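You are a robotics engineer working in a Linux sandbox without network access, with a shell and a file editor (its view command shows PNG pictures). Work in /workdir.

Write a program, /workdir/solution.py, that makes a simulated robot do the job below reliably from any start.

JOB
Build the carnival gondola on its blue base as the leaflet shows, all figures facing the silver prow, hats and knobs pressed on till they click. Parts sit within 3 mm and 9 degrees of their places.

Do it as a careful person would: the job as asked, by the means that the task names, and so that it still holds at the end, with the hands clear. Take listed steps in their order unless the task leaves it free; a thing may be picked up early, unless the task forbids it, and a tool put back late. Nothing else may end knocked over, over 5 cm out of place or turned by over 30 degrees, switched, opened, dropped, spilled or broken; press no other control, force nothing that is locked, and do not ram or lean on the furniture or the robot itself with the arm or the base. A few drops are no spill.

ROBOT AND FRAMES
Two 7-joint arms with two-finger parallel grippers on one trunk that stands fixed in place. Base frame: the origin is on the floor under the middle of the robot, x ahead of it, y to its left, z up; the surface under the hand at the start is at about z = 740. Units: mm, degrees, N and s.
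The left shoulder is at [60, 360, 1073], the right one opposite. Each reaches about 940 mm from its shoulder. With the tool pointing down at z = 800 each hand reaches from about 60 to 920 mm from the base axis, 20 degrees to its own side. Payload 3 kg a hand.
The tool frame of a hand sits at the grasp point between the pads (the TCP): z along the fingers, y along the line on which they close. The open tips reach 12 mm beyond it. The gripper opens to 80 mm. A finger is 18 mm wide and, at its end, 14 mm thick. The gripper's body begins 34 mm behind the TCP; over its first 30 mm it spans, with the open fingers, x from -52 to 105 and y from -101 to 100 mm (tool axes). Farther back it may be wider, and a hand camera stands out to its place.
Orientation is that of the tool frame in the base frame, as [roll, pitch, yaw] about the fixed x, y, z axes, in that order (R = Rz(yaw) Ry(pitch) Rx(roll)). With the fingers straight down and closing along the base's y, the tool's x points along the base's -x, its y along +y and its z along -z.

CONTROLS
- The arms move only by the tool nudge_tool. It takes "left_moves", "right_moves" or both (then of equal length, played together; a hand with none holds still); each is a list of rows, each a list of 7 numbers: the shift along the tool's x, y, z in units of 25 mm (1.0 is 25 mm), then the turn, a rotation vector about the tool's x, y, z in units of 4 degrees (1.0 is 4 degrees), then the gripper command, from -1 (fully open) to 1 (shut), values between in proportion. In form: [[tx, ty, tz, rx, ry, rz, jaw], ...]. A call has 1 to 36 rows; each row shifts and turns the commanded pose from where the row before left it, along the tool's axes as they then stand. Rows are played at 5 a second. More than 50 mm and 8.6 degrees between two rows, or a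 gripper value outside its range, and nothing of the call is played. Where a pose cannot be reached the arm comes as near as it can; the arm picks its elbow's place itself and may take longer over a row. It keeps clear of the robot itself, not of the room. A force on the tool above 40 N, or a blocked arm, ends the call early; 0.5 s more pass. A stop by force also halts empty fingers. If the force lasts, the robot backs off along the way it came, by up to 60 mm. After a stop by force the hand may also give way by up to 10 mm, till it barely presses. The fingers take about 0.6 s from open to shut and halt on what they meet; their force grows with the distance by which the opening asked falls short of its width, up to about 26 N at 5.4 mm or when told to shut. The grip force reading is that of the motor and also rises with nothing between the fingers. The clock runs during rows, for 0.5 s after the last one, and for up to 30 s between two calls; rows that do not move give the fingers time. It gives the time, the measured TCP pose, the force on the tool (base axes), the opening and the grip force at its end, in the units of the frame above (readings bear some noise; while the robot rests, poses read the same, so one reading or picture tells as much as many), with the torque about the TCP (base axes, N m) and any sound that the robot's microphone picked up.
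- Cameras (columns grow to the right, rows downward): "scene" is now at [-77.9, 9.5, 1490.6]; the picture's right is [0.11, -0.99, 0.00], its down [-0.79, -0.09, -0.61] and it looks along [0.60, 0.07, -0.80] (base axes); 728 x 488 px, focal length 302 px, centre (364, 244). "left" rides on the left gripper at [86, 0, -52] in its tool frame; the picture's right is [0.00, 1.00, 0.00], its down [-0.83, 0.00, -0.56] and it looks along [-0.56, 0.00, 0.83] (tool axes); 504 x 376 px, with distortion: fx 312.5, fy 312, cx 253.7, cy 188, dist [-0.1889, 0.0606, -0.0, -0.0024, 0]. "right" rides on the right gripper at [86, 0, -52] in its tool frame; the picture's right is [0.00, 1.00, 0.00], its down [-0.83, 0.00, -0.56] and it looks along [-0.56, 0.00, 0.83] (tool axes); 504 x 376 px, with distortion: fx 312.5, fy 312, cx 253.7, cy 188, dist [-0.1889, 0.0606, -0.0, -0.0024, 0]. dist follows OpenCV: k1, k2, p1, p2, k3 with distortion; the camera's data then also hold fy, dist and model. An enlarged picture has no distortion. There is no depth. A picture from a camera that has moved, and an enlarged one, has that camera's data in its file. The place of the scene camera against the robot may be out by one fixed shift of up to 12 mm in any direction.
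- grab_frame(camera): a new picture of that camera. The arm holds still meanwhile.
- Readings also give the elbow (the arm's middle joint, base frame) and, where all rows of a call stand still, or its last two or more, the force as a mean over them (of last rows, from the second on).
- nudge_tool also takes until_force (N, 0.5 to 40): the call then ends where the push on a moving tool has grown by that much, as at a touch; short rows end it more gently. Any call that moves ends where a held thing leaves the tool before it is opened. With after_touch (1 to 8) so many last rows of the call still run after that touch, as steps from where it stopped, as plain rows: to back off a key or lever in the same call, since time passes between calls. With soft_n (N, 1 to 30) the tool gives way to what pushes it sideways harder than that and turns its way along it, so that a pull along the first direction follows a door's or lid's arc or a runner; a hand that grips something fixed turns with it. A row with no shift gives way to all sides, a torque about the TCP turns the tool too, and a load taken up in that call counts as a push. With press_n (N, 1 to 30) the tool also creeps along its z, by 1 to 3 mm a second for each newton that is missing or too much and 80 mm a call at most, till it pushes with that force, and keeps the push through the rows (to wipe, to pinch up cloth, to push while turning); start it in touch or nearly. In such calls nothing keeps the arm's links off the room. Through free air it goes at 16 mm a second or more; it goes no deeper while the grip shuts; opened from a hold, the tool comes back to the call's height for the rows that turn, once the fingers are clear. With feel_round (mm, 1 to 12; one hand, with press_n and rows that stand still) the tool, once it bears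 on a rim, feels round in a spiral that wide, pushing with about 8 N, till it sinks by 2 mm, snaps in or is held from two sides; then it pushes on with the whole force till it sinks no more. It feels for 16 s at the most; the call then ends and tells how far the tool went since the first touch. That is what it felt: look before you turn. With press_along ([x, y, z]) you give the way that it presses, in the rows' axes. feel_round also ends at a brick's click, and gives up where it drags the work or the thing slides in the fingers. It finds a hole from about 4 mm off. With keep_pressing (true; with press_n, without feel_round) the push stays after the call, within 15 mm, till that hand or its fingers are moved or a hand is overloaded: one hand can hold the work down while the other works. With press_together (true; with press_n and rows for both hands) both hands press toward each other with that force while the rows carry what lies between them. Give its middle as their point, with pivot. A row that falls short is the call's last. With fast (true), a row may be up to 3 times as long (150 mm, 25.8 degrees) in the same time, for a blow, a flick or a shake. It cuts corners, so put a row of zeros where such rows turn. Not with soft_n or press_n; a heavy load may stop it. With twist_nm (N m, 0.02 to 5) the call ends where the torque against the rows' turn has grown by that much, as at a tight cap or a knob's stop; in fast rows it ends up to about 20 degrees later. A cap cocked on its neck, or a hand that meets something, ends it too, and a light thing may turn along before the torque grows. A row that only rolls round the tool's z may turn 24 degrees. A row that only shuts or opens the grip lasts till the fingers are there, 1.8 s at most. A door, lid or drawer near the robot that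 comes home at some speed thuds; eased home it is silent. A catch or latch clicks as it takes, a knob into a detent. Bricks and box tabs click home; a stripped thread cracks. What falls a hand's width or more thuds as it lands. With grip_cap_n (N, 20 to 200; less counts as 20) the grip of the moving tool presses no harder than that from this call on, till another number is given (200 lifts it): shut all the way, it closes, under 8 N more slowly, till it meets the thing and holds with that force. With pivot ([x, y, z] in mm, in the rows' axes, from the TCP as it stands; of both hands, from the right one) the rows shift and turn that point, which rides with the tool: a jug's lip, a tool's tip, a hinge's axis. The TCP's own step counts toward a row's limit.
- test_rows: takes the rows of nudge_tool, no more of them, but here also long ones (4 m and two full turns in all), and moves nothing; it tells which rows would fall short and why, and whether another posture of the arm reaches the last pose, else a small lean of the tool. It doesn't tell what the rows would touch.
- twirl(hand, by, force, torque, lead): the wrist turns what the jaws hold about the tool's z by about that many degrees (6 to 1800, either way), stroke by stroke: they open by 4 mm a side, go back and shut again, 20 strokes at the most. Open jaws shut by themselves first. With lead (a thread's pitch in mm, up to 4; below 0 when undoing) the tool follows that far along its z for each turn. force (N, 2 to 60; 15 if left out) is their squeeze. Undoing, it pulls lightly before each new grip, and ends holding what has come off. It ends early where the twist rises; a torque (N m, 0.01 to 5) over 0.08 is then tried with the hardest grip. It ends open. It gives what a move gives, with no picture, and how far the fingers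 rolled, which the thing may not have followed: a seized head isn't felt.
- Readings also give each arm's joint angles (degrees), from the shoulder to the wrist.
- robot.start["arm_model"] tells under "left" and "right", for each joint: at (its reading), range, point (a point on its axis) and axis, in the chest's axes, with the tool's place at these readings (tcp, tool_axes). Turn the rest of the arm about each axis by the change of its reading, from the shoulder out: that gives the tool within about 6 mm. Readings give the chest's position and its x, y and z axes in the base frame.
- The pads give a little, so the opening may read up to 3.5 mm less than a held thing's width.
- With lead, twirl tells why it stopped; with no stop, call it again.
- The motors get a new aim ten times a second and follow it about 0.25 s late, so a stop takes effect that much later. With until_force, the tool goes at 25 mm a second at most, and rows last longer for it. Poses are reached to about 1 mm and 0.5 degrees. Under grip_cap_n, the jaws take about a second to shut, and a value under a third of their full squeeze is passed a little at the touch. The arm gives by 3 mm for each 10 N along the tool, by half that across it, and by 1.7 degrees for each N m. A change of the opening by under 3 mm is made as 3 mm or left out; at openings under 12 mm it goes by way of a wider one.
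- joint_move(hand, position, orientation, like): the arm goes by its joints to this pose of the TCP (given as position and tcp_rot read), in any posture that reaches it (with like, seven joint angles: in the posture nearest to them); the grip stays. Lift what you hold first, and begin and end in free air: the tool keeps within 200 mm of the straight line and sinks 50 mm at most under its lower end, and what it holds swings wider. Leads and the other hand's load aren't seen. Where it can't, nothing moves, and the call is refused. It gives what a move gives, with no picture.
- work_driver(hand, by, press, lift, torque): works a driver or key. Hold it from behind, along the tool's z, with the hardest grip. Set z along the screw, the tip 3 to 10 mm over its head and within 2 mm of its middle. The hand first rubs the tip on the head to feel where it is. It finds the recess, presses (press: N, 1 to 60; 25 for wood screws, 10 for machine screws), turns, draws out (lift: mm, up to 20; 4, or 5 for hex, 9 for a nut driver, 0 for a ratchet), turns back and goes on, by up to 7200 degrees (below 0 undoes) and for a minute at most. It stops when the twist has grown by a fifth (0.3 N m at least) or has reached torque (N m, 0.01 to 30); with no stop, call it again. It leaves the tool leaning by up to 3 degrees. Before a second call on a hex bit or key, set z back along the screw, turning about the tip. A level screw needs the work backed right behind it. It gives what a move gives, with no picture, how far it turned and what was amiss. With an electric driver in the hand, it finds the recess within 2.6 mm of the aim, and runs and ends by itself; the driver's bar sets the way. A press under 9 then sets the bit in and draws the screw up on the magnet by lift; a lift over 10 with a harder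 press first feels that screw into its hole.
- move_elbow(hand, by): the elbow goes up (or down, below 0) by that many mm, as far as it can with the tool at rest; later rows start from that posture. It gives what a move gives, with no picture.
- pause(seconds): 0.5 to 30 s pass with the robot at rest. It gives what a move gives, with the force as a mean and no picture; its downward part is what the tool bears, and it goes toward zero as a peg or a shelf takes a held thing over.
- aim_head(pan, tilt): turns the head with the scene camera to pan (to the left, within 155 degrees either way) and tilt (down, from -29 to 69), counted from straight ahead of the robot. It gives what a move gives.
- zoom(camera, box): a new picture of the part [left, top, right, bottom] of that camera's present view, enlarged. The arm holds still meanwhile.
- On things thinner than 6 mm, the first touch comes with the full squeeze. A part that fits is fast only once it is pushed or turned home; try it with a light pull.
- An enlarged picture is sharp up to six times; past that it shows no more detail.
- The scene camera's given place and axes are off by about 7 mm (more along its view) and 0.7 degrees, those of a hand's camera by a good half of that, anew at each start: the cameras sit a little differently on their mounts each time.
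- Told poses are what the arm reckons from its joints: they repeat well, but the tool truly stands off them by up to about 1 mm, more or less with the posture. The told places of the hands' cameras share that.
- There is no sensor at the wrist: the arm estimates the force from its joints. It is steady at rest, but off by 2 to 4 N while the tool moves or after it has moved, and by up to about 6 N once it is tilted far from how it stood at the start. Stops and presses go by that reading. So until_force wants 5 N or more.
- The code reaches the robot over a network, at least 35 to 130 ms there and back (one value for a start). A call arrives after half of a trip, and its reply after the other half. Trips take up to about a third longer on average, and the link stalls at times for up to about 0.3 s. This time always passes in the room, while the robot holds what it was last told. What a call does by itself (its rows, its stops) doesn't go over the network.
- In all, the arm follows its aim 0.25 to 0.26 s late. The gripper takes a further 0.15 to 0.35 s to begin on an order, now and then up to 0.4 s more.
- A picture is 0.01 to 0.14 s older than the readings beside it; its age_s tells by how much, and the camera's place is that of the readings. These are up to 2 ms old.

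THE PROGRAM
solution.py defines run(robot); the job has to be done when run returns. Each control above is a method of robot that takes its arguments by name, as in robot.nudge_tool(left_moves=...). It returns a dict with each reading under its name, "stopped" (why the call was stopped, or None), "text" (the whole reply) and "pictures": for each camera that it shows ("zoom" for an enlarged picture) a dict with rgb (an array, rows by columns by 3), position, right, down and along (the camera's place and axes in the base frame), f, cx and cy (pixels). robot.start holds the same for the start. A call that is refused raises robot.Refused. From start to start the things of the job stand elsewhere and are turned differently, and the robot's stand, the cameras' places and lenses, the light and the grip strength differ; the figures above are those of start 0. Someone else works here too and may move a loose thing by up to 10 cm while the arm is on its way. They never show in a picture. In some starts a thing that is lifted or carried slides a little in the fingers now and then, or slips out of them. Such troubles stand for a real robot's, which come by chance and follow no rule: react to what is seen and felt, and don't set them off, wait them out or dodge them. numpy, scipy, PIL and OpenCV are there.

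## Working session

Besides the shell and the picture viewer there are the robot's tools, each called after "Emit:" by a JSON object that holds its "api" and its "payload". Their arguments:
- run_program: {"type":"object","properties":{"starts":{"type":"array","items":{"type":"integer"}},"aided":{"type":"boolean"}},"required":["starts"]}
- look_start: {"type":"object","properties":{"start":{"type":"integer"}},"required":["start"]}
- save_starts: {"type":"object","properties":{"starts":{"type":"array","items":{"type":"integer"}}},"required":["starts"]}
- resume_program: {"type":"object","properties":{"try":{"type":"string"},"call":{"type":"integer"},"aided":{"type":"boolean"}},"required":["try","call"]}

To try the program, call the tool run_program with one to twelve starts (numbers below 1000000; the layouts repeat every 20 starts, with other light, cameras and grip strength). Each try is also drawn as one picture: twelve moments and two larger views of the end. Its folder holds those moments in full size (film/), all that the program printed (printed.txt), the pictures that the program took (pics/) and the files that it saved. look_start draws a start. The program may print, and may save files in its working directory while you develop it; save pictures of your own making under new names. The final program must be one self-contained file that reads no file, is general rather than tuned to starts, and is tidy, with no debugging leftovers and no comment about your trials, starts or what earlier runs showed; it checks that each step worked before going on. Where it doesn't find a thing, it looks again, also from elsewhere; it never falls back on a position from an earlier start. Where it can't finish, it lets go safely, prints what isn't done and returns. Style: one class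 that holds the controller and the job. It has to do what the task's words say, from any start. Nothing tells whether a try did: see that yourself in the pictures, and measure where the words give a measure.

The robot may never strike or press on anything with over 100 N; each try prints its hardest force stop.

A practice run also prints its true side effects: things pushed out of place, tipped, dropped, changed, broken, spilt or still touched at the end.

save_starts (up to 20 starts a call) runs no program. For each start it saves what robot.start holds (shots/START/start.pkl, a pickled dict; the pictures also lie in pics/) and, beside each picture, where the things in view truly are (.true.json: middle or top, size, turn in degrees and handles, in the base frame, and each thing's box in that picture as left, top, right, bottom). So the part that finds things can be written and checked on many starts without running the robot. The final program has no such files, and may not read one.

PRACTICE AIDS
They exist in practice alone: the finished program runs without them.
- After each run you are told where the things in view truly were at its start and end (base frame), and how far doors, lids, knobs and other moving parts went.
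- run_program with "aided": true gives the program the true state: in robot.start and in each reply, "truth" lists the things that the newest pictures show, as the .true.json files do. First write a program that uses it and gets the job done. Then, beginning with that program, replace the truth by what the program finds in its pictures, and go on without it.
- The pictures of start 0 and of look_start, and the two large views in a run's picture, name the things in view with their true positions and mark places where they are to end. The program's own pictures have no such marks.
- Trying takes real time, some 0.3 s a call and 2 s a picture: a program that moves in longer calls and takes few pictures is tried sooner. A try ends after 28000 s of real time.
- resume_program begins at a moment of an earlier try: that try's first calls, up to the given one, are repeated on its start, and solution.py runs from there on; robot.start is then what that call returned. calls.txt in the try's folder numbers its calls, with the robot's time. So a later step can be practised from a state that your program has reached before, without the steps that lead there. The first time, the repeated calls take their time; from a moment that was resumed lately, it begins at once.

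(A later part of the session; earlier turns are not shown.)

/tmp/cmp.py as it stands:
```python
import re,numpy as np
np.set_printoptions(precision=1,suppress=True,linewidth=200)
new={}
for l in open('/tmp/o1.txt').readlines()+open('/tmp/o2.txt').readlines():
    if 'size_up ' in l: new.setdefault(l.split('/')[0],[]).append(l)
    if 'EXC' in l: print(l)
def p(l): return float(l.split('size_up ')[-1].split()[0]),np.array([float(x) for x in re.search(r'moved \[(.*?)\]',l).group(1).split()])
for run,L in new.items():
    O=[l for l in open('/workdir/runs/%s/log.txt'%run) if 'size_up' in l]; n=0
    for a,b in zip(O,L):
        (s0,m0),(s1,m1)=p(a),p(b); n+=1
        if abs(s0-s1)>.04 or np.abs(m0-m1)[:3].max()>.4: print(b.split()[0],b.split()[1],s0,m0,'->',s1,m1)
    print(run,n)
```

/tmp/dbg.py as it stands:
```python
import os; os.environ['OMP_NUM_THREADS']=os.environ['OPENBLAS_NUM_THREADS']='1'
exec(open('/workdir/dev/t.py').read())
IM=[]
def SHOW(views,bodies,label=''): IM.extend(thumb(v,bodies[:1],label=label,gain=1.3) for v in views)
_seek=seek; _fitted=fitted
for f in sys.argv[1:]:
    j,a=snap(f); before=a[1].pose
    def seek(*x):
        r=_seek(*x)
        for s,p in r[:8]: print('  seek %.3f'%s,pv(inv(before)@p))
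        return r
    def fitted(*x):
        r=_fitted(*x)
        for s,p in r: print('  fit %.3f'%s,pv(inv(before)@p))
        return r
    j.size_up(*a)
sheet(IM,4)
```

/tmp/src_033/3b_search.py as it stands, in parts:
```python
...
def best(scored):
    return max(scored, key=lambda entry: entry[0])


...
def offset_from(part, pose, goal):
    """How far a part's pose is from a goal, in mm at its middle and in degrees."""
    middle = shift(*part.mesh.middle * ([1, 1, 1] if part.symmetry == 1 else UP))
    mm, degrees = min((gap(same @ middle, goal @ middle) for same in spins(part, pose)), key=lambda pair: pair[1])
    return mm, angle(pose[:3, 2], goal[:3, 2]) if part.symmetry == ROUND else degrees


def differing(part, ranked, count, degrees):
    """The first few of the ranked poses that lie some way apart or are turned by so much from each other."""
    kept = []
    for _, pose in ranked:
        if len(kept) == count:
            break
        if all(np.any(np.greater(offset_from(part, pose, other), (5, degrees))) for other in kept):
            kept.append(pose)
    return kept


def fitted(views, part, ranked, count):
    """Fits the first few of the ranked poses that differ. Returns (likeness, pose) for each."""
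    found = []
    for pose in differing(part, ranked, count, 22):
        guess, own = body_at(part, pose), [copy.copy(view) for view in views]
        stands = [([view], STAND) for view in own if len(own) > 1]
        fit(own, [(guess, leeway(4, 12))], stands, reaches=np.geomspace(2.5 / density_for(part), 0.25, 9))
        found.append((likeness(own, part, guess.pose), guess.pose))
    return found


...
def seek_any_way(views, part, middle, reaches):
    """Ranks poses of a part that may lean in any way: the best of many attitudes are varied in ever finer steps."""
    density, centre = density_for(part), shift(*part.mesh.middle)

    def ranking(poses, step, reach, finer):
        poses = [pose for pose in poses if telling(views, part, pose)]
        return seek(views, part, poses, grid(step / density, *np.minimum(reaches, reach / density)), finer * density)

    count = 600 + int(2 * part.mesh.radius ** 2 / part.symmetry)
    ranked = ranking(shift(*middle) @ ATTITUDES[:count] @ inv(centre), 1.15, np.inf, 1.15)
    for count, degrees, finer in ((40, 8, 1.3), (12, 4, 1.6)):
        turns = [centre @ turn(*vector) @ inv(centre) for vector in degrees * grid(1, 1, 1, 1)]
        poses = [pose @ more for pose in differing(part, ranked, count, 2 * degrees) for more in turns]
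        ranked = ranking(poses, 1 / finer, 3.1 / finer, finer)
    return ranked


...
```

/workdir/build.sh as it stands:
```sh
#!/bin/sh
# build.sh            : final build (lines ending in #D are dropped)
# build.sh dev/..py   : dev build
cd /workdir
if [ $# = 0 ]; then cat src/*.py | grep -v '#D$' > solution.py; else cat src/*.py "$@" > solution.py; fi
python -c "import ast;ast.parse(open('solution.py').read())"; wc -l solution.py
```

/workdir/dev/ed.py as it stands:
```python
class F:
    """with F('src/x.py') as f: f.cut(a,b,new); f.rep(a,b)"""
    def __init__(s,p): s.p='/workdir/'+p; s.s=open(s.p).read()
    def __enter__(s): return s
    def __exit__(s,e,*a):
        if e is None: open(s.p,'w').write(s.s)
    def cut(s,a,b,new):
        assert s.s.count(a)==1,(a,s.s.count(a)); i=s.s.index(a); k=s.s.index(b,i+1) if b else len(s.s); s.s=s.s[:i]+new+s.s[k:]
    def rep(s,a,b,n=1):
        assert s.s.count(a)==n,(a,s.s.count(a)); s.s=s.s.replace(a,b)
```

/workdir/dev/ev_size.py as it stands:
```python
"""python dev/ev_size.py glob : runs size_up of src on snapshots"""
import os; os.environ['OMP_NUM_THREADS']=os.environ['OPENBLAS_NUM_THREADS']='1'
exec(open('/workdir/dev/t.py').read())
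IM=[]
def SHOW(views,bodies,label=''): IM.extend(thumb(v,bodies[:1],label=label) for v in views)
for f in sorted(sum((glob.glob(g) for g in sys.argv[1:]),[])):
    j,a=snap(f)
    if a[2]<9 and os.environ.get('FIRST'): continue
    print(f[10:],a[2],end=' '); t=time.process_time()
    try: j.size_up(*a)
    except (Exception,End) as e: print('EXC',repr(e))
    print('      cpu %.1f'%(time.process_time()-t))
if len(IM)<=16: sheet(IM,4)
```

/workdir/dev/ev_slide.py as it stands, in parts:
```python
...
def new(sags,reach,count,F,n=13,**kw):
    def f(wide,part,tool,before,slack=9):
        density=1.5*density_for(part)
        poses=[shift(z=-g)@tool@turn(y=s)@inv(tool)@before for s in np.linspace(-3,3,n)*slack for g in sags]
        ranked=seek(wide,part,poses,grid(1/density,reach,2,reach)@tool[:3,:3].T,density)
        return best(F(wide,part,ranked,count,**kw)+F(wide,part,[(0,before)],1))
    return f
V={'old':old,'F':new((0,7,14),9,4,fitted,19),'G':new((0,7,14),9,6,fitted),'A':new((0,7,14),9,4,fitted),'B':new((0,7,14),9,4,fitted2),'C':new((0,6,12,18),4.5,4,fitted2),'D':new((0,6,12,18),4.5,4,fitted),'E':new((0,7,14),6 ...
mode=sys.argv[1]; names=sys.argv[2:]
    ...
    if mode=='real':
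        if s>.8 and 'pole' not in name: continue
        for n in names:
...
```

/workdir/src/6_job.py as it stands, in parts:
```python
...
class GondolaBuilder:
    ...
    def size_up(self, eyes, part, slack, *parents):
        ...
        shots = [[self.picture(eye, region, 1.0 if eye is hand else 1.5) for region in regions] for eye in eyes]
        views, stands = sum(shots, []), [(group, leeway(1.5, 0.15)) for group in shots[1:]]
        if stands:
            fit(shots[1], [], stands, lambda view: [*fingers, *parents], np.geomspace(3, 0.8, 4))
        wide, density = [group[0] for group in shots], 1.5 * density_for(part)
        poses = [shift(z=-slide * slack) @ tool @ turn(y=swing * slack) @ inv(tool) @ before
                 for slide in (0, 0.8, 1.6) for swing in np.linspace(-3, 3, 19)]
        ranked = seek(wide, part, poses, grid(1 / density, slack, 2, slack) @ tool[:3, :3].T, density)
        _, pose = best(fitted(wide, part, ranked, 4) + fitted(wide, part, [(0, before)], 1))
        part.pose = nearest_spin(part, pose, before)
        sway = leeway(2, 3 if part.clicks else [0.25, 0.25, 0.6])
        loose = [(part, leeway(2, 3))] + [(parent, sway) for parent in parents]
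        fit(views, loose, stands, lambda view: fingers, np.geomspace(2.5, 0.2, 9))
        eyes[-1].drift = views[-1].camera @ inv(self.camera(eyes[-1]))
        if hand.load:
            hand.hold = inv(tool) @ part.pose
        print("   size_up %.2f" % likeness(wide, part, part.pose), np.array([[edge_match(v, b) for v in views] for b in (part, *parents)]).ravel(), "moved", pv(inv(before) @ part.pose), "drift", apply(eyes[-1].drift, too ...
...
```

```bash
cd /workdir && grep "244/016" /tmp/o2.txt | cut -c1-200; python /tmp/dbg.py /tmp/snap/033_start244/0162_size_up_curl_hull.pkl | cut -c1-200; grep cpu /tmp/o1.txt | awk '{s+=$2} END {print s/NR}'
```

```text
033_start244/0162_size_up_curl_hull.pkl 9    size_up 0.55 [0.71 0.78 0.2  0.21 0.58 0.74 0.53 0.6 ] moved [-3.69  0.22 -1.06  0.01  2.33 -1.59] drift [-0.46 -0.42  0.02] rel [-3.45 -0.73 32.06  0.25  
033_start244/0168_size_up_curl_hull.pkl 4    size_up 0.83 [0.81 0.87 0.73 0.76 0.7  0.76 0.61 0.62] moved [ 4.21 -0.02 -5.69 -0.18 -3.07 -1.11] drift [-0.07 -0.97 -0.03] rel [ 3.96  0.3  14.5  -0.21 -
  seek 0.555 [-3.1   0.01 -3.9   0.01  3.    0.  ]
  seek 0.551 [-1.17 -0.09 -7.05 -0.   -0.   -0.  ]
  seek 0.548 [-1.01  0.   -4.87 -0.   -0.   -0.  ]
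  seek 0.544 [-0.89 -0.05 -6.67 -0.   -0.   -0.  ]
  seek 0.541 [-2.27 -0.04 -5.51  0.01  3.    0.  ]
  seek 0.540 [ 1.72 -0.05 -6.6  -0.01 -3.   -0.  ]
  seek 0.539 [-2.54 -0.09 -5.89  0.01  3.    0.  ]
  seek 0.533 [ 0.36 -0.1  -5.74 -0.01 -3.   -0.  ]
  fit 0.763 [-2.01  1.23 -4.77  1.11  0.14 -1.22]
  fit 0.523 [-0.44 -0.41 -7.83  0.03 10.67 -0.85]
  fit 0.523 [  7.7   -0.1   -6.99   0.35 -10.71   0.19]
  fit 0.457 [  7.3   -0.28   3.07   0.38 -21.42  -0.61]
  fit 0.833 [-3.09  1.51 -2.94  0.22 -0.59 -1.51]
   size_up 0.55 [0.71 0.78 0.2  0.21 0.58 0.74 0.53 0.6 ] moved [-3.69  0.22 -1.06  0.01  2.33 -1.59] drift [-0.46 -0.42  0.02] rel [-3.45 -0.73 32.06  0.25  2.41 -1.67] par [-0.28  0.65  0.78 -0.28  
1.98305
```

```bash
cd /workdir && python - <<'P'
exec(open('dev/ed.py').read())
with F('src/3b_search.py') as f:
    f.rep('''def differing(part, ranked, count, degrees):
    """The first few of the ranked poses that lie some way apart or are turned by so much from each other."""''','''def differing(part, ranked, count, apart):
    """The first few of the ranked poses that are apart by so many mm or degrees."""''')
    f.rep("offset_from(part, pose, other), (5, degrees)))","offset_from(part, pose, other), apart))")
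    f.rep("def fitted(views, part, ranked, count):","def fitted(views, part, ranked, count, apart=(5, 22)):")
    f.rep("differing(part, ranked, count, 22):","differing(part, ranked, count, apart):")
    f.rep("differing(part, ranked, count, 2 * degrees)","differing(part, ranked, count, (5, 2 * degrees))")
with F('dev/ev_slide.py') as f:
    f.rep("V={'old':old,","V={'old':old,'H':new((0,7.2,14.4),9,6,fitted,19,apart=(2.5,22)),'I':new((0,7.2,14.4),9,6,fitted,19,apart=(2.5,5)),'J':new((0,7.2,14.4),9,8,fitted,19,apart=(2,8)),")
    f.rep("if s>.8 and 'pole' not in name: continue","if s>.8 or '231' in name: continue")
P
grep -n "differing(" src/*.py; (SEED=2 timeout 570 python dev/ev_slide.py sim F H I J > /tmp/o3.txt & timeout 200 python dev/ev_slide.py real F H I J > /tmp/o4.txt; SEED=1 timeout 380 python dev/ev_slide.py sim H I J >> /tmp/o4.txt; wait); cat /tmp/o3.txt /tmp/o4.txt
```

```text
src/3b_search.py:207:def differing(part, ranked, count, apart):
src/3b_search.py:221:    for pose in differing(part, ranked, count, apart):
src/3b_search.py:246:        poses = [pose @ more for pose in differing(part, ranked, count, (5, 2 * degrees)) for more in turns]
033_start248/0645_size_up_oar_base 5 F 0.72 2.4 2 XX | H 0.72 2.3 2 XX | I 0.72 2.3 2 XX | J 0.74 1.4 2
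{'F': (np.int64(55), 56, 1.3), 'H': (np.int64(55), 56, 1.5), 'I': (np.int64(55), 56, 1.5), 'J': (np.int64(56), 56, 1.8)}
033_start244/0162_size_up_curl_hull F 0.83 [-3.09  1.51 -2.94  0.22 -0.59 -1.51]
033_start244/0162_size_up_curl_hull H 0.93 [ 0.41 -0.   -6.57  0.12 -0.62 -0.48]
033_start244/0162_size_up_curl_hull I 0.93 [ 0.41 -0.   -6.57  0.12 -0.62 -0.48]
033_start244/0162_size_up_curl_hull J 0.93 [ 0.41 -0.   -6.57  0.12 -0.62 -0.48]
033_start248/0732_size_up_bluepole_base F 1.04 [ -0.12  -0.26 -16.05  -0.01   0.1   -0.  ]
033_start248/0732_size_up_bluepole_base H 1.03 [ -0.12  -0.26 -16.04  -0.01   0.09  -0.  ]
033_start248/0732_size_up_bluepole_base I 1.03 [ -0.12  -0.26 -16.04  -0.01   0.09  -0.  ]
033_start248/0732_size_up_bluepole_base J 1.04 [ -0.14  -0.24 -15.92  -0.     0.09  -0.  ]
033_start248/0746_size_up_bluepole_base F 0.82 [ 0.55 -0.02  1.47  0.15  0.1  -0.  ]
033_start248/0746_size_up_bluepole_base H 0.83 [  0.52  -0.14 -18.75   0.2    0.06   0.  ]
033_start248/0746_size_up_bluepole_base I 0.83 [  0.52  -0.14 -18.75   0.2    0.06   0.  ]
033_start248/0746_size_up_bluepole_base J 0.83 [  0.52  -0.14 -18.75   0.2    0.06   0.  ]
033_start248/0774_size_up_bluepole_base F 0.74 [ 1.14  1.5  -3.07  0.31 -0.08  0.  ]
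033_start248/0774_size_up_bluepole_base H 0.79 [ 0.7   0.45 -4.2   0.26 -0.05  0.  ]
033_start248/0774_size_up_bluepole_base I 0.79 [ 0.7   0.45 -4.2   0.26 -0.05  0.  ]
033_start248/0774_size_up_bluepole_base J 0.79 [ 0.7   0.45 -4.2   0.26 -0.05  0.  ]
033_start244/0210_size_up_comb_hull 2 H 0.87 2.8 1 XX | I 0.95 0.5 0 | J 0.94 0.5 0
{'H': (np.int64(56), 57, 1.5), 'I': (np.int64(57), 57, 1.5), 'J': (np.int64(57), 57, 1.8)}
```

```bash
cd /workdir && python - <<'P'
exec(open('dev/ed.py').read())
with F('src/6_job.py') as f:
    f.rep("best(fitted(wide, part, ranked, 4) + fitted(wide, part, [(0, before)], 1))","best(fitted(wide, part, ranked, 8, (2, 8)) + fitted(wide, part, [(0, before)], 1))")
P
(timeout 570 python dev/ev_size.py '/tmp/snap/033_start248/*.pkl' > /tmp/o1.txt & timeout 570 python dev/ev_size.py '/tmp/snap/032_start231/*.pkl' '/tmp/snap/033_start244/*.pkl' > /tmp/o2.txt; wait); python /tmp/cmp.py;  grep cpu /tmp/o1.txt | awk '{s+=$2} END {print s/NR}'
```

```text
033_start248/0345_size_up_comb_hull.pkl 4 0.75 [ 0.6  0.5  2.4  0.5  2.1 -0. ] -> 0.67 [1.1 0.3 3.  0.3 3.6 0.1]
033_start248/0623_size_up_oar_base.pkl 4 0.69 [ 1.2  0.3  1.5  1.  -0.2  1. ] -> 0.77 [ 0.  -0.   0.  -0.1  0.  -0.1]
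033_start248/0732_size_up_bluepole_base.pkl 9 0.74 [-0.1 -0.  10.7  0.1  0.1 -0.1] -> 1.0 [ -0.3  -0.4 -16.   -0.2   0.2  -0.3]
033_start248/0746_size_up_bluepole_base.pkl 9 0.75 [ 0.3 -0.3  1.   0.2  0.1  0.3] -> 0.76 [ -0.   -0.6 -20.9  -0.    0.2  -1.4]
033_start248/0752_size_up_bluepole_base.pkl 4 0.75 [-0.9 -0.8  1.1 -0.4  0.6  1.1] -> 0.75 [-0.8 -0.8  0.5 -0.4  0.6  0.5]
033_start248/0760_size_up_bluepole_base.pkl 9 0.8 [ 1.   0.6 -1.   0.4 -0.8  1.7] -> 0.82 [  0.8   0.2 -14.7   0.1  -0.6   0.9]
033_start248 59
032_start231/0663_size_up_redpole_base.pkl 9 0.74 [ 0.1  0.2  6.5  0.1  0.5 -2.2] -> 0.54 [-0.7 -0.  14.5  1.  -2.8  0.9]
032_start231/0669_size_up_redpole_base.pkl 4 0.73 [-0.1  0.1  6.6  0.  -0.1 -9.2] -> 0.83 [-0.1 -0.   6.5 -0.   0.1  2.6]
032_start231/0697_size_up_redpole_base.pkl 4 0.82 [-0.3 -0.   0.6  0.   0.3  6.8] -> 0.85 [ 0.2 -0.  -0.1  0.  -0.1 -3.9]
032_start231/0711_size_up_redpole_base.pkl 4 0.84 [-1.9 -0.6  2.4 -0.2  0.5 -1.9] -> 0.89 [-1.3 -0.5  1.4 -0.1  0.3  5. ]
032_start231 45
033_start244/0162_size_up_curl_hull.pkl 9 0.52 [-3.5 -0.1 -0.7  0.3  2.4  0.7] -> 0.93 [ 0.6 -0.  -6.4  0.2 -0.7  0. ]
033_start244/0168_size_up_curl_hull.pkl 4 0.53 [-0.  -0.   0.  -0.   0.  -0.1] -> 0.83 [ 4.2 -0.  -5.7 -0.2 -3.1 -1.1]
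033_start244 11
2.56949
```

```bash
cd /workdir; diff -r /tmp/src_033 src; grep "0345" /tmp/o1.txt | cut -c1-330; grep -A4 "PLAN comb" runs/033_start248/log.txt | tail -1 | cut -c1-100; grep -A8 "PLAN comb" runs/033_start248/log.txt | grep size_up | tail -1 | cut -c1-300
```

```text
diff -r /tmp/src_033/3b_search.py src/3b_search.py
207,208c207,208
< def differing(part, ranked, count, degrees):
<     """The first few of the ranked poses that lie some way apart or are turned by so much from each other."""
---
> def differing(part, ranked, count, apart):
>     """The first few of the ranked poses that are apart by so many mm or degrees."""
213c213
<         if all(np.any(np.greater(offset_from(part, pose, other), (5, degrees))) for other in kept):
---
>         if all(np.any(np.greater(offset_from(part, pose, other), apart)) for other in kept):
218c218
< def fitted(views, part, ranked, count):
---
> def fitted(views, part, ranked, count, apart=(5, 22)):
221c221
<     for pose in differing(part, ranked, count, 22):
---
>     for pose in differing(part, ranked, count, apart):
246c246
<         poses = [pose @ more for pose in differing(part, ranked, count, 2 * degrees) for more in turns]
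---
>         poses = [pose @ more for pose in differing(part, ranked, count, (5, 2 * degrees)) for more in turns]
diff -r /tmp/src_033/6_job.py src/6_job.py
733c733,734
<         poses = [tool @ turn(y=swing) @ inv(tool) @ before for swing in np.linspace(-3, 3, 13) * slack]
---
>         poses = [shift(z=-slide * slack) @ tool @ turn(y=swing * slack) @ inv(tool) @ before
>                  for slide in (0, 0.8, 1.6) for swing in np.linspace(-3, 3, 19)]
735c736
<         _, pose = best(fitted(wide, part, ranked, 2) + fitted(wide, part, [(0, before)], 1))
---
>         _, pose = best(fitted(wide, part, ranked, 8, (2, 8)) + fitted(wide, part, [(0, before)], 1))
763c764
<         for _ in range(4):
---
>         for _ in range(6):
033_start248/0345_size_up_comb_hull.pkl 4    size_up 0.67 [0.67 0.8  0.31 0.57 0.52 0.83 0.77 0.83] moved [1.15 0.29 3.02 0.33 3.63 0.14] drift [-0.76 -1.24  1.39] rel [-0.93  0.07  0.9  -0.13  3.83  0.05] par [ 1.86 -0.72  1.56  0.12 -0.09 -0.24]
   size_up 0.90 [0.7  0.85 0.61 0.84 0.51 0.66 0.77 0.8 ] moved [ 0.01  0.05 -0.13  0.16  0.07  0.15
   size_up 0.75 [0.61 0.75 0.48 0.72 0.52 0.81 0.74 0.81] moved [ 0.6   0.52  2.44  0.46  2.08 -0.04] drift [-0.14 -0.12  1.44] rel [-1.25  0.33  0.55  0.03  2.29 -0.05] par [ 1.63 -0.76  1.33  0.08 -0.09 -0.32]
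```

```bash
cd /workdir && rm -rf /tmp/snap/* && ./build.sh && python dev/unused.py; awk 'length>120' solution.py; grep -n "#D\|SHOW\|BIAS\|pv(" solution.py; python -m pyflakes solution.py 2>/dev/null; cp solution.py dev/final_034.py; sed -n 1,30p solution.py; grep -n "print(" solution.py
```

```text
2220 solution.py
stored only ['patch_pose']
undefined []
[(2099, '            print("Trouble:", trouble)'), (2133, '        print("Not in place: " + ", ".join(missing) if missing else "The gondola is built.")')]
"""Builds the carnival gondola with two arms.

Every part has a mesh. Parts are found, and measured in the fingers and over their seats, by fitting
these meshes to the edges in the pictures. Poses are 4 x 4 matrices, lengths are in mm. A part's frame
has its origin at the middle of its foot, z up and x toward the prow.
"""
import copy
import functools
import itertools
from types import SimpleNamespace as Record

import cv2
import numpy as np
from scipy.linalg import block_diag
from scipy.spatial import ConvexHull, KDTree
from scipy.spatial.transform import Rotation

# ---------------------------------------------------------------------------------------- geometry

UP = np.array([0.0, 0.0, 1.0])


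def unit(v):
    v = np.asarray(v, float)
    return v / np.maximum(np.linalg.norm(v, axis=-1, keepdims=True), 1e-12)


def frame(rotation=np.eye(3), origin=(0, 0, 0)):
    pose = np.eye(4)
    pose[:3, :3], pose[:3, 3] = rotation, origin
2099:            print("Trouble:", trouble)
2133:        print("Not in place: " + ", ".join(missing) if missing else "The gondola is built.")
```

Emit:
{"api": "run_program", "payload": {"starts": [249,250,251,252,253,254,255,256,257,258]}}

```text
start 249: the program ran to its end; ended at 1412 s after 850 calls; force stops 0; side effects: none; picture: runs/034_start249/film.png
truly, at the start (base frame, mm): gondola hull middle [446.0, -20.0, 773.0], turned -90.0 degrees; red seat middle [531.0, 263.0, 772.0], turned -99.0 degrees; pink lady figure middle [706.0, 248.0, 749.0], turned 93.0 degrees; purple gentleman figure middle [442.0, 273.0, 776.0], turned 2.0 degrees; striped gondolier figure middle [417.0, 213.0, 776.0], turned -118.0 degrees; silver prow comb middle [633.0, -269.0, 793.0], turned -90.0 degrees; gold stern curl middle [573.0, -260.0, 783.0], turned -90.0 degrees; wooden oar middle [513.0, -279.0, 797.0], turned -90.0 degrees; little lantern middle [676.0, -351.0, 764.0], turned -142.0 degrees; red striped pole middle [583.0, -365.0, 810.0], turned -90.0 degrees; blue striped pole middle [518.0, -365.0, 810.0], turned -90.0 degrees; straw hat middle [612.0, 229.0, 756.0], turned 153.0 degrees; black hat middle [583.0, 329.0, 757.0], turned -90.0 degrees; gold knob middle [606.0, -239.0, 758.0], turned -78.0 degrees; canal base middle [583.0, -20.0, 763.0], turned -90.0 degrees; gondola work board middle [508.0, -20.0, 754.0], turned -90.0 degrees
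truly, at the end (base frame, mm): gondola hull middle [575.0, -20.0, 789.0], turned -90.0 degrees; red seat middle [576.0, 16.0, 796.0], turned -90.0 degrees; pink lady figure middle [576.0, 13.0, 812.0], turned -90.0 degrees; purple gentleman figure middle [575.0, -48.0, 800.0], turned -90.0 degrees; striped gondolier figure middle [576.0, 60.0, 823.0], turned -91.0 degrees; silver prow comb middle [574.0, -149.0, 827.0], turned -90.0 degrees; gold stern curl middle [575.0, 98.0, 817.0], turned -90.0 degrees; wooden oar middle [537.0, 93.0, 796.0], turned -90.0 degrees; little lantern middle [574.0, -105.0, 807.0], turned 0.0 degrees; red striped pole middle [630.0, 15.0, 809.0], turned -62.0 degrees; blue striped pole middle [630.0, -60.0, 809.0], turned -58.0 degrees; straw hat middle [576.0, 60.0, 847.0], turned 139.0 degrees; black hat middle [575.0, -52.0, 826.0], turned -90.0 degrees; gold knob middle [630.0, 15.0, 868.0], turned -56.0 degrees
Trouble: the lady slipped out of the fingers
Trouble: the black hat slipped out of the fingers
The gondola is built.

start 250: the program ran to its end; ended at 1335 s after 784 calls; force stops 0; side effects: none; picture: runs/034_start250/film.png
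truly, at the start (base frame, mm): gondola hull middle [552.0, -52.0, 773.0], turned -84.0 degrees; red seat middle [726.0, 200.0, 772.0], turned -117.0 degrees; pink lady figure middle [489.0, -107.0, 776.0], turned -88.0 degrees; purple gentleman figure middle [572.0, 307.0, 776.0], turned -21.0 degrees; striped gondolier figure middle [780.0, 161.0, 765.0], turned 117.0 degrees; silver prow comb middle [733.0, -319.0, 793.0], turned -90.0 degrees; gold stern curl middle [673.0, -310.0, 783.0], turned -90.0 degrees; wooden oar middle [613.0, -329.0, 797.0], turned -90.0 degrees; little lantern middle [756.0, -417.0, 775.0], turned -55.0 degrees; red striped pole middle [683.0, -415.0, 810.0], turned -90.0 degrees; blue striped pole middle [618.0, -415.0, 810.0], turned -90.0 degrees; straw hat middle [764.0, 267.0, 756.0], turned -21.0 degrees; black hat middle [683.0, 279.0, 757.0], turned -90.0 degrees; gold knob middle [766.0, -365.0, 758.0], turned 39.0 degrees; gold knob middle [669.0, -388.0, 758.0], turned -19.0 degrees; gondola work board middle [608.0, -70.0, 754.0], turned -90.0 degrees
truly, at the end (base frame, mm): gondola hull middle [675.0, -70.0, 789.0], turned -90.0 degrees; red seat middle [676.0, -33.0, 796.0], turned -90.0 degrees; pink lady figure middle [676.0, -36.0, 812.0], turned -91.0 degrees; purple gentleman figure middle [675.0, -98.0, 800.0], turned -92.0 degrees; striped gondolier figure middle [676.0, 10.0, 823.0], turned -90.0 degrees; silver prow comb middle [675.0, -198.0, 827.0], turned -90.0 degrees; gold stern curl middle [676.0, 48.0, 817.0], turned -90.0 degrees; wooden oar middle [637.0, 43.0, 796.0], turned -90.0 degrees; little lantern middle [675.0, -155.0, 807.0], turned 0.0 degrees; red striped pole middle [731.0, -34.0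, 809.0], turned -52.0 degrees; blue striped pole middle [731.0, -109.0, 809.0], turned -64.0 degrees; straw hat middle [676.0, 10.0, 847.0], turned -49.0 degrees; black hat middle [675.0, -101.0, 825.0], turned -93.0 degrees; gold knob middle [731.0, -34.0, 868.0], turned -103.0 degrees
Trouble: the first knob is not where it was
The gondola is built.

start 251: the program ran to its end; ended at 1122 s after 703 calls; force stops 0; side effects: none; picture: runs/034_start251/film.png
truly, at the start (base frame, mm): gondola hull middle [396.0, 80.0, 773.0], turned -90.0 degrees; red seat middle [340.0, 340.0, 772.0], turned 158.0 degrees; pink lady figure middle [655.0, 296.0, 765.0], turned -155.0 degrees; purple gentleman figure middle [317.0, 128.0, 776.0], turned -100.0 degrees; striped gondolier figure middle [528.0, 479.0, 776.0], turned -93.0 degrees; silver prow comb middle [583.0, -170.0, 793.0], turned -90.0 degrees; gold stern curl middle [523.0, -161.0, 783.0], turned -90.0 degrees; wooden oar middle [463.0, -180.0, 797.0], turned -90.0 degrees; little lantern middle [646.0, -203.0, 764.0], turned 142.0 degrees; red striped pole middle [533.0, -265.0, 810.0], turned -90.0 degrees; blue striped pole middle [468.0, -265.0, 810.0], turned -90.0 degrees; straw hat middle [327.0, 76.0, 756.0], turned -131.0 degrees; black hat middle [533.0, 429.0, 757.0], turned -90.0 degrees; gold knob middle [403.0, -240.0, 758.0], turned 27.0 degrees; canal base middle [533.0, 80.0, 763.0], turned -90.0 degrees; gondola work board middle [458.0, 80.0, 754.0], turned -90.0 degrees
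truly, at the end (base frame, mm): gondola hull middle [525.0, 80.0, 789.0], turned -90.0 degrees; red seat middle [524.0, 116.0, 796.0], turned -90.0 degrees; pink lady figure middle [524.0, 113.0, 812.0], turned -89.0 degrees; purple gentleman figure middle [525.0, 52.0, 800.0], turned -90.0 degrees; striped gondolier figure middle [525.0, 160.0, 823.0], turned -89.0 degrees; silver prow comb middle [525.0, -49.0, 827.0], turned -90.0 degrees; gold stern curl middle [524.0, 198.0, 817.0], turned -90.0 degrees; wooden oar middle [487.0, 193.0, 796.0], turned -90.0 degrees; little lantern middle [525.0, -5.0, 807.0], turned 90.0 degrees; red striped pole middle [580.0, 115.0, 809.0], turned -89.0 degrees; blue striped pole middle [580.0, 40.0, 809.0], turned -80.0 degrees; straw hat middle [525.0, 160.0, 847.0], turned -146.0 degrees; black hat middle [525.0, 49.0, 825.0], turned -92.0 degrees; gold knob middle [580.0, 115.0, 868.0], turned 36.0 degrees; red tape gun middle [487.0, -686.0, 769.0], turned 10.0 degrees; brown carton left bottom flap middle [408.0, -860.0, 748.0], turned to 0.0 degrees (shut 90.0, open 0.0)
truly, parts that move: brown carton left bottom flap turns from 90 (shut) to 0 (open) degrees: 0 at the start, 0 to 0 on the way, 0 at the end
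The gondola is built.

start 252: the program ran to its end; ended at 1189 s after 728 calls; force stops 0; side effects: none; picture: runs/034_start252/film.png
truly, at the start (base frame, mm): gondola hull middle [383.0, -158.0, 773.0], turned 89.0 degrees; red seat middle [528.0, 265.0, 772.0], turned -8.0 degrees; pink lady figure middle [346.0, 136.0, 776.0], turned 94.0 degrees; purple gentleman figure middle [655.0, 358.0, 749.0], turned -93.0 degrees; striped gondolier figure middle [436.0, 262.0, 776.0], turned -42.0 degrees; silver prow comb middle [583.0, -270.0, 793.0], turned -90.0 degrees; gold stern curl middle [523.0, -261.0, 783.0], turned -90.0 degrees; wooden oar middle [463.0, -280.0, 797.0], turned -90.0 degrees; little lantern middle [655.0, -298.0, 764.0], turned 166.0 degrees; red striped pole middle [533.0, -365.0, 810.0], turned -90.0 degrees; blue striped pole middle [468.0, -365.0, 810.0], turned -90.0 degrees; straw hat middle [684.0, 297.0, 745.0], turned 162.0 degrees; black hat middle [533.0, 329.0, 757.0], turned -90.0 degrees; gold knob middle [536.0, -333.0, 758.0], turned 176.0 degrees; gold knob middle [426.0, -356.0, 758.0], turned -56.0 degrees; canal base middle [533.0, -20.0, 763.0], turned -90.0 degrees
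truly, at the end (base frame, mm): gondola hull middle [525.0, -20.0, 789.0], turned -90.0 degrees; red seat middle [526.0, 16.0, 796.0], turned -90.0 degrees; pink lady figure middle [526.0, 13.0, 812.0], turned -89.0 degrees; purple gentleman figure middle [525.0, -48.0, 800.0], turned -88.0 degrees; striped gondolier figure middle [526.0, 60.0, 823.0], turned -90.0 degrees; silver prow comb middle [524.0, -148.0, 827.0], turned -90.0 degrees; gold stern curl middle [525.0, 98.0, 817.0], turned -91.0 degrees; wooden oar middle [487.0, 93.0, 796.0], turned -90.0 degrees; little lantern middle [525.0, -105.0, 807.0], turned 179.0 degrees; red striped pole middle [580.0, 15.0, 809.0], turned -61.0 degrees; blue striped pole middle [580.0, -60.0, 809.0], turned -57.0 degrees; straw hat middle [526.0, 60.0, 847.0], turned 136.0 degrees; black hat middle [525.0, -51.0, 825.0], turned -89.0 degrees; gold knob middle [580.0, -60.0, 868.0], turned -80.0 degrees; gold knob middle [580.0, 15.0, 868.0], turned -69.0 degrees; red tape gun middle [487.0, -786.0, 769.0], turned 10.0 degrees
The gondola is built.

start 253: the program ran to its end; ended at 1083 s after 675 calls; force stops 0; side effects: none; picture: runs/034_start253/film.png
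truly, at the start (base frame, mm): gondola hull middle [396.0, -20.0, 773.0], turned -90.0 degrees; red seat middle [402.0, 204.0, 772.0], turned 144.0 degrees; pink lady figure middle [594.0, 317.0, 776.0], turned 42.0 degrees; purple gentleman figure middle [668.0, 209.0, 765.0], turned -21.0 degrees; striped gondolier figure middle [416.0, 277.0, 776.0], turned -83.0 degrees; silver prow comb middle [583.0, -270.0, 793.0], turned -90.0 degrees; gold stern curl middle [523.0, -261.0, 783.0], turned -90.0 degrees; wooden oar middle [463.0, -280.0, 797.0], turned -90.0 degrees; little lantern middle [630.0, -332.0, 764.0], turned -131.0 degrees; red striped pole middle [533.0, -365.0, 810.0], turned -90.0 degrees; blue striped pole middle [468.0, -365.0, 810.0], turned -90.0 degrees; straw hat middle [587.0, 366.0, 756.0], turned -59.0 degrees; black hat middle [533.0, 329.0, 757.0], turned -90.0 degrees; gold knob middle [426.0, -340.0, 758.0], turned 156.0 degrees; canal base middle [533.0, -20.0, 763.0], turned -90.0 degrees; gondola work board middle [458.0, -20.0, 754.0], turned -90.0 degrees
truly, at the end (base frame, mm): gondola hull middle [525.0, -20.0, 789.0], turned -90.0 degrees; red seat middle [525.0, 16.0, 796.0], turned -90.0 degrees; pink lady figure middle [525.0, 13.0, 812.0], turned -92.0 degrees; purple gentleman figure middle [525.0, -49.0, 800.0], turned -92.0 degrees; striped gondolier figure middle [525.0, 60.0, 823.0], turned -90.0 degrees; silver prow comb middle [525.0, -149.0, 827.0], turned -90.0 degrees; gold stern curl middle [525.0, 98.0, 817.0], turned -90.0 degrees; wooden oar middle [487.0, 93.0, 796.0], turned -90.0 degrees; little lantern middle [525.0, -106.0, 807.0], turned 0.0 degrees; red striped pole middle [580.0, 15.0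, 809.0], turned -66.0 degrees; blue striped pole middle [580.0, -60.0, 809.0], turned -45.0 degrees; straw hat middle [525.0, 60.0, 847.0], turned -90.0 degrees; black hat middle [525.0, -52.0, 825.0], turned -92.0 degrees; gold knob middle [580.0, 15.0, 868.0], turned 44.0 degrees; red tape gun middle [487.0, -786.0, 769.0], turned 10.0 degrees
The gondola is built.

start 254: the program ran to its end; ended at 1190 s after 711 calls; force stops 0; side effects: none; picture: runs/034_start254/film.png
truly, at the start (base frame, mm): gondola hull middle [496.0, -70.0, 773.0], turned -90.0 degrees; red seat middle [660.0, 363.0, 761.0], turned 122.0 degrees; pink lady figure middle [576.0, 336.0, 776.0], turned -46.0 degrees; purple gentleman figure middle [551.0, 269.0, 776.0], turned 9.0 degrees; striped gondolier figure middle [686.0, 156.0, 776.0], turned -113.0 degrees; silver prow comb middle [683.0, -319.0, 793.0], turned -90.0 degrees; gold stern curl middle [623.0, -310.0, 783.0], turned -90.0 degrees; wooden oar middle [563.0, -329.0, 797.0], turned -90.0 degrees; little lantern middle [751.0, -419.0, 764.0], turned -78.0 degrees; red striped pole middle [633.0, -415.0, 810.0], turned -90.0 degrees; blue striped pole middle [568.0, -415.0, 810.0], turned -90.0 degrees; straw hat middle [826.0, 247.0, 745.0], turned 108.0 degrees; black hat middle [633.0, 279.0, 757.0], turned -90.0 degrees; gold knob middle [612.0, -362.0, 758.0], turned 14.0 degrees; red tape gun middle [587.0, -836.0, 769.0], turned 10.0 degrees; gondola work board middle [558.0, -70.0, 754.0], turned -90.0 degrees
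truly, at the end (base frame, mm): gondola hull middle [625.0, -70.0, 789.0], turned -90.0 degrees; red seat middle [625.0, -34.0, 796.0], turned -90.0 degrees; pink lady figure middle [625.0, -37.0, 812.0], turned -91.0 degrees; purple gentleman figure middle [625.0, -98.0, 800.0], turned -90.0 degrees; striped gondolier figure middle [624.0, 10.0, 823.0], turned -89.0 degrees; silver prow comb middle [625.0, -198.0, 827.0], turned -90.0 degrees; gold stern curl middle [624.0, 48.0, 817.0], turned -90.0 degrees; wooden oar middle [587.0, 43.0, 796.0], turned -90.0 degrees; little lantern middle [625.0, -155.0, 807.0], turned 0.0 degrees; red striped pole middle [680.0, -35.0, 809.0], turned -66.0 degrees; blue striped pole middle [680.0, -110.0, 809.0], turned -75.0 degrees; straw hat middle [624.0, 10.0, 847.0], turned 97.0 degrees; black hat middle [625.0, -101.0, 825.0], turned -91.0 degrees; gold knob middle [680.0, -35.0, 868.0], turned -57.0 degrees
Trouble: the hull is not where it was
The gondola is built.

start 255: the program ran to its end; ended at 1150 s after 747 calls; force stops 0; side effects: none; picture: runs/034_start255/film.png
truly, at the start (base frame, mm): gondola hull middle [404.0, 42.0, 773.0], turned 93.0 degrees; red seat middle [634.0, 244.0, 768.0], turned -125.0 degrees; pink lady figure middle [480.0, 409.0, 765.0], turned 33.0 degrees; purple gentleman figure middle [310.0, 4.0, 776.0], turned -133.0 degrees; striped gondolier figure middle [327.0, 162.0, 776.0], turned -71.0 degrees; silver prow comb middle [583.0, -269.0, 793.0], turned -90.0 degrees; gold stern curl middle [523.0, -260.0, 783.0], turned -90.0 degrees; wooden oar middle [463.0, -279.0, 797.0], turned -90.0 degrees; little lantern middle [648.0, -308.0, 764.0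], turned 161.0 degrees; red striped pole middle [533.0, -365.0, 810.0], turned -90.0 degrees; blue striped pole middle [468.0, -365.0, 810.0], turned -90.0 degrees; straw hat middle [434.0, 320.0, 756.0], turned 101.0 degrees; black hat middle [533.0, 329.0, 757.0], turned -90.0 degrees; gold knob middle [370.0, -320.0, 758.0], turned 13.0 degrees; gold knob middle [530.0, -307.0, 758.0], turned 35.0 degrees; canal base middle [533.0, -20.0, 763.0], turned -90.0 degrees
truly, at the end (base frame, mm): gondola hull middle [525.0, -20.0, 789.0], turned -90.0 degrees; red seat middle [525.0, 16.0, 796.0], turned -90.0 degrees; pink lady figure middle [524.0, 13.0, 812.0], turned -90.0 degrees; purple gentleman figure middle [524.0, -48.0, 800.0], turned -90.0 degrees; striped gondolier figure middle [525.0, 60.0, 823.0], turned -90.0 degrees; silver prow comb middle [525.0, -148.0, 827.0], turned -90.0 degrees; gold stern curl middle [525.0, 98.0, 817.0], turned -90.0 degrees; wooden oar middle [487.0, 93.0, 796.0], turned -90.0 degrees; little lantern middle [525.0, -105.0, 807.0], turned 179.0 degrees; red striped pole middle [580.0, 15.0, 809.0], turned -58.0 degrees; blue striped pole middle [580.0, -60.0, 809.0], turned -54.0 degrees; straw hat middle [525.0, 60.0, 847.0], turned 72.0 degrees; black hat middle [524.0, -52.0, 826.0], turned -91.0 degrees; gold knob middle [580.0, -60.0, 868.0], turned -83.0 degrees; gold knob middle [580.0, 15.0, 868.0], turned -61.0 degrees; red tape gun middle [487.0, -786.0, 769.0], turned 10.0 degrees
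Trouble: the seat slipped out of the fingers
The gondola is built.

start 256: the program ran to its end; ended at 1213 s after 753 calls; force stops 0; side effects: none; picture: runs/034_start256/film.png
truly, at the start (base frame, mm): gondola hull middle [396.0, -70.0, 773.0], turned -90.0 degrees; red seat middle [659.0, 144.0, 761.0], turned -64.0 degrees; pink lady figure middle [327.0, -63.0, 776.0], turned -6.0 degrees; purple gentleman figure middle [364.0, 161.0, 776.0], turned 153.0 degrees; striped gondolier figure middle [432.0, 240.0, 776.0], turned -83.0 degrees; silver prow comb middle [583.0, -319.0, 793.0], turned -90.0 degrees; gold stern curl middle [523.0, -310.0, 783.0], turned -90.0 degrees; wooden oar middle [463.0, -329.0, 797.0], turned -90.0 degrees; little lantern middle [436.0, -410.0, 775.0], turned -23.0 degrees; red striped pole middle [533.0, -415.0, 810.0], turned -90.0 degrees; blue striped pole middle [468.0, -415.0, 810.0], turned -90.0 degrees; straw hat middle [362.0, 117.0, 756.0], turned -135.0 degrees; black hat middle [533.0, 279.0, 757.0], turned -90.0 degrees; gold knob middle [562.0, -311.0, 758.0], turned -89.0 degrees; gold knob middle [563.0, -381.0, 758.0], turned 95.0 degrees; canal base middle [533.0, -70.0, 763.0], turned -90.0 degrees
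truly, at the end (base frame, mm): gondola hull middle [525.0, -70.0, 789.0], turned -90.0 degrees; red seat middle [525.0, -34.0, 796.0], turned -90.0 degrees; pink lady figure middle [525.0, -37.0, 812.0], turned -91.0 degrees; purple gentleman figure middle [525.0, -98.0, 800.0], turned -90.0 degrees; striped gondolier figure middle [525.0, 10.0, 823.0], turned -90.0 degrees; silver prow comb middle [525.0, -199.0, 827.0], turned -90.0 degrees; gold stern curl middle [524.0, 48.0, 817.0], turned -90.0 degrees; wooden oar middle [487.0, 42.0, 796.0], turned -90.0 degrees; little lantern middle [525.0, -155.0, 807.0], turned -180.0 degrees; red striped pole middle [580.0, -35.0, 809.0], turned -58.0 degrees; blue striped pole middle [580.0, -110.0, 809.0], turned -49.0 degrees; straw hat middle [525.0, 10.0, 847.0], turned -162.0 degrees; black hat middle [525.0, -102.0, 825.0], turned -91.0 degrees; gold knob middle [580.0, -35.0, 868.0], turned 110.0 degrees; red tape gun middle [487.0, -836.0, 769.0], turned 10.0 degrees
The gondola is built.

start 257: the program ran to its end; ended at 1340 s after 796 calls; force stops 0; side effects: none; picture: runs/034_start257/film.png
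truly, at the start (base frame, mm): gondola hull middle [396.0, -20.0, 773.0], turned -90.0 degrees; red seat middle [392.0, 278.0, 772.0], turned 26.0 degrees; pink lady figure middle [606.0, 221.0, 776.0], turned 152.0 degrees; purple gentleman figure middle [340.0, 122.0, 776.0], turned -110.0 degrees; striped gondolier figure middle [455.0, 266.0, 776.0], turned -78.0 degrees; silver prow comb middle [583.0, -270.0, 793.0], turned -90.0 degrees; gold stern curl middle [523.0, -261.0, 783.0], turned -90.0 degrees; wooden oar middle [463.0, -280.0, 797.0], turned -90.0 degrees; little lantern middle [615.0, -350.0, 775.0], turned 101.0 degrees; red striped pole middle [533.0, -365.0, 810.0], turned -90.0 degrees; blue striped pole middle [468.0, -365.0, 810.0], turned -90.0 degrees; straw hat middle [471.0, 354.0, 756.0], turned 103.0 degrees; black hat middle [533.0, 329.0, 757.0], turned -90.0 degrees; gold knob middle [527.0, -332.0, 758.0], turned 37.0 degrees; gold knob middle [564.0, -357.0, 758.0], turned -83.0 degrees; canal base middle [533.0, -20.0, 763.0], turned -90.0 degrees
truly, at the end (base frame, mm): gondola hull middle [525.0, -19.0, 789.0], turned -90.0 degrees; red seat middle [525.0, 17.0, 796.0], turned -90.0 degrees; pink lady figure middle [525.0, 14.0, 812.0], turned -90.0 degrees; purple gentleman figure middle [525.0, -47.0, 800.0], turned -90.0 degrees; striped gondolier figure middle [525.0, 61.0, 823.0], turned -90.0 degrees; silver prow comb middle [525.0, -148.0, 827.0], turned -90.0 degrees; gold stern curl middle [525.0, 99.0, 817.0], turned -90.0 degrees; wooden oar middle [487.0, 93.0, 796.0], turned -90.0 degrees; little lantern middle [525.0, -104.0, 807.0], turned 0.0 degrees; red striped pole middle [580.0, 15.0, 809.0],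 turned -56.0 degrees; blue striped pole middle [580.0, -60.0, 809.0], turned -55.0 degrees; straw hat middle [525.0, 61.0, 847.0], turned 74.0 degrees; black hat middle [525.0, -51.0, 826.0], turned -91.0 degrees; gold knob middle [580.0, 15.0, 868.0], turned -57.0 degrees; red tape gun middle [487.0, -786.0, 769.0], turned 10.0 degrees
Trouble: the seat is not where it was
Trouble: the oar slipped out of the fingers
The gondola is built.

start 258: the program ran to its end; ended at 1148 s after 715 calls; force stops 0; side effects: none; picture: runs/034_start258/film.png
truly, at the start (base frame, mm): gondola hull middle [496.0, -20.0, 773.0], turned -90.0 degrees; red seat middle [742.0, 279.0, 761.0], turned -6.0 degrees; pink lady figure middle [445.0, 3.0, 776.0], turned -93.0 degrees; purple gentleman figure middle [436.0, 183.0, 776.0], turned 85.0 degrees; striped gondolier figure middle [548.0, 316.0, 776.0], turned 95.0 degrees; silver prow comb middle [683.0, -270.0, 793.0], turned -90.0 degrees; gold stern curl middle [623.0, -261.0, 783.0], turned -90.0 degrees; wooden oar middle [563.0, -280.0, 797.0], turned -90.0 degrees; little lantern middle [730.0, -251.0, 764.0], turned -74.0 degrees; red striped pole middle [633.0, -365.0, 810.0], turned -90.0 degrees; blue striped pole middle [568.0, -365.0, 810.0], turned -90.0 degrees; straw hat middle [676.0, 195.0, 756.0], turned 121.0 degrees; black hat middle [633.0, 329.0, 757.0], turned -90.0 degrees; gold knob middle [536.0, -358.0, 758.0], turned 40.0 degrees; gold knob middle [494.0, -334.0, 758.0], turned 81.0 degrees; canal base middle [633.0, -20.0, 763.0], turned -90.0 degrees
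truly, at the end (base frame, mm): gondola hull middle [625.0, -20.0, 789.0], turned -90.0 degrees; red seat middle [624.0, 17.0, 796.0], turned -90.0 degrees; pink lady figure middle [624.0, 14.0, 812.0], turned -91.0 degrees; purple gentleman figure middle [624.0, -48.0, 800.0], turned -89.0 degrees; striped gondolier figure middle [625.0, 60.0, 823.0], turned -91.0 degrees; silver prow comb middle [625.0, -148.0, 827.0], turned -90.0 degrees; gold stern curl middle [625.0, 98.0, 817.0], turned -90.0 degrees; wooden oar middle [587.0, 93.0, 796.0], turned -90.0 degrees; little lantern middle [625.0, -105.0, 807.0], turned 0.0 degrees; red striped pole middle [680.0, 15.0, 809.0], turned -55.0 degrees; blue striped pole middle [680.0, -60.0, 809.0], turned -59.0 degrees; straw hat middle [625.0, 60.0, 847.0], turned 123.0 degrees; black hat middle [624.0, -51.0, 826.0], turned -89.0 degrees; gold knob middle [680.0, 15.0, 868.0], turned -53.0 degrees
The gondola is built.
```

```bash
cd /workdir; cat dev/endpics.py; python dev/endpics.py 034 249 250 251 252 253; cp /tmp/m.png /tmp/e1.png; python dev/endpics.py 034 254 255 256 257 258; cp /tmp/m.png /tmp/e2.png
```

```text
import sys,glob,json,os,cv2,numpy as np
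run=sys.argv[1]; starts=sys.argv[2:]
rows=[]
for s in starts:
    d=f'runs/{run}_start{s}/pics'
    fs=sorted(glob.glob(d+'/*_zoom.png'),key=lambda p:int(os.path.basename(p).split('_')[0]))
    last=[fs[-1]]; n=lambda p:int(os.path.basename(p).split('_')[0])
    for p in fs[-2::-1]:
        if n(last[-1])-n(p)==1: last.append(p)
        else: break
    tiles=[(cv2.imread(p),json.load(open(p[:-4]+'.json'))) for p in last]
    st=np.array([[-j['cx'],-j['cy']] for _,j in tiles]); st-=st.min(0)
    W,H=(st.max(0)+[504,376]).astype(int)+1
    im=np.zeros((H,W,3),np.uint8)
    for (t,j),(x,y) in zip(tiles,st.round().astype(int)): im[y:y+t.shape[0],x:x+t.shape[1]]=t[:H-y,:W-x]
    if tiles[0][1]['down'][2]>0: im=im[::-1,::-1].copy()
    k=min(760/W,500/H); im=cv2.resize(im,None,fx=k,fy=k,interpolation=cv2.INTER_AREA)
    o=np.zeros((500,760,3),np.uint8); o[:im.shape[0],:im.shape[1]]=im[:500,:760]
    cv2.putText(o,s,(5,25),0,0.9,(0,255,255),2); rows.append(o)
if len(rows)%2: rows.append(0*rows[0])
cv2.imwrite('/tmp/m.png',np.vstack([np.hstack(rows[i:i+2]) for i in range(0,len(rows),2)]))
```

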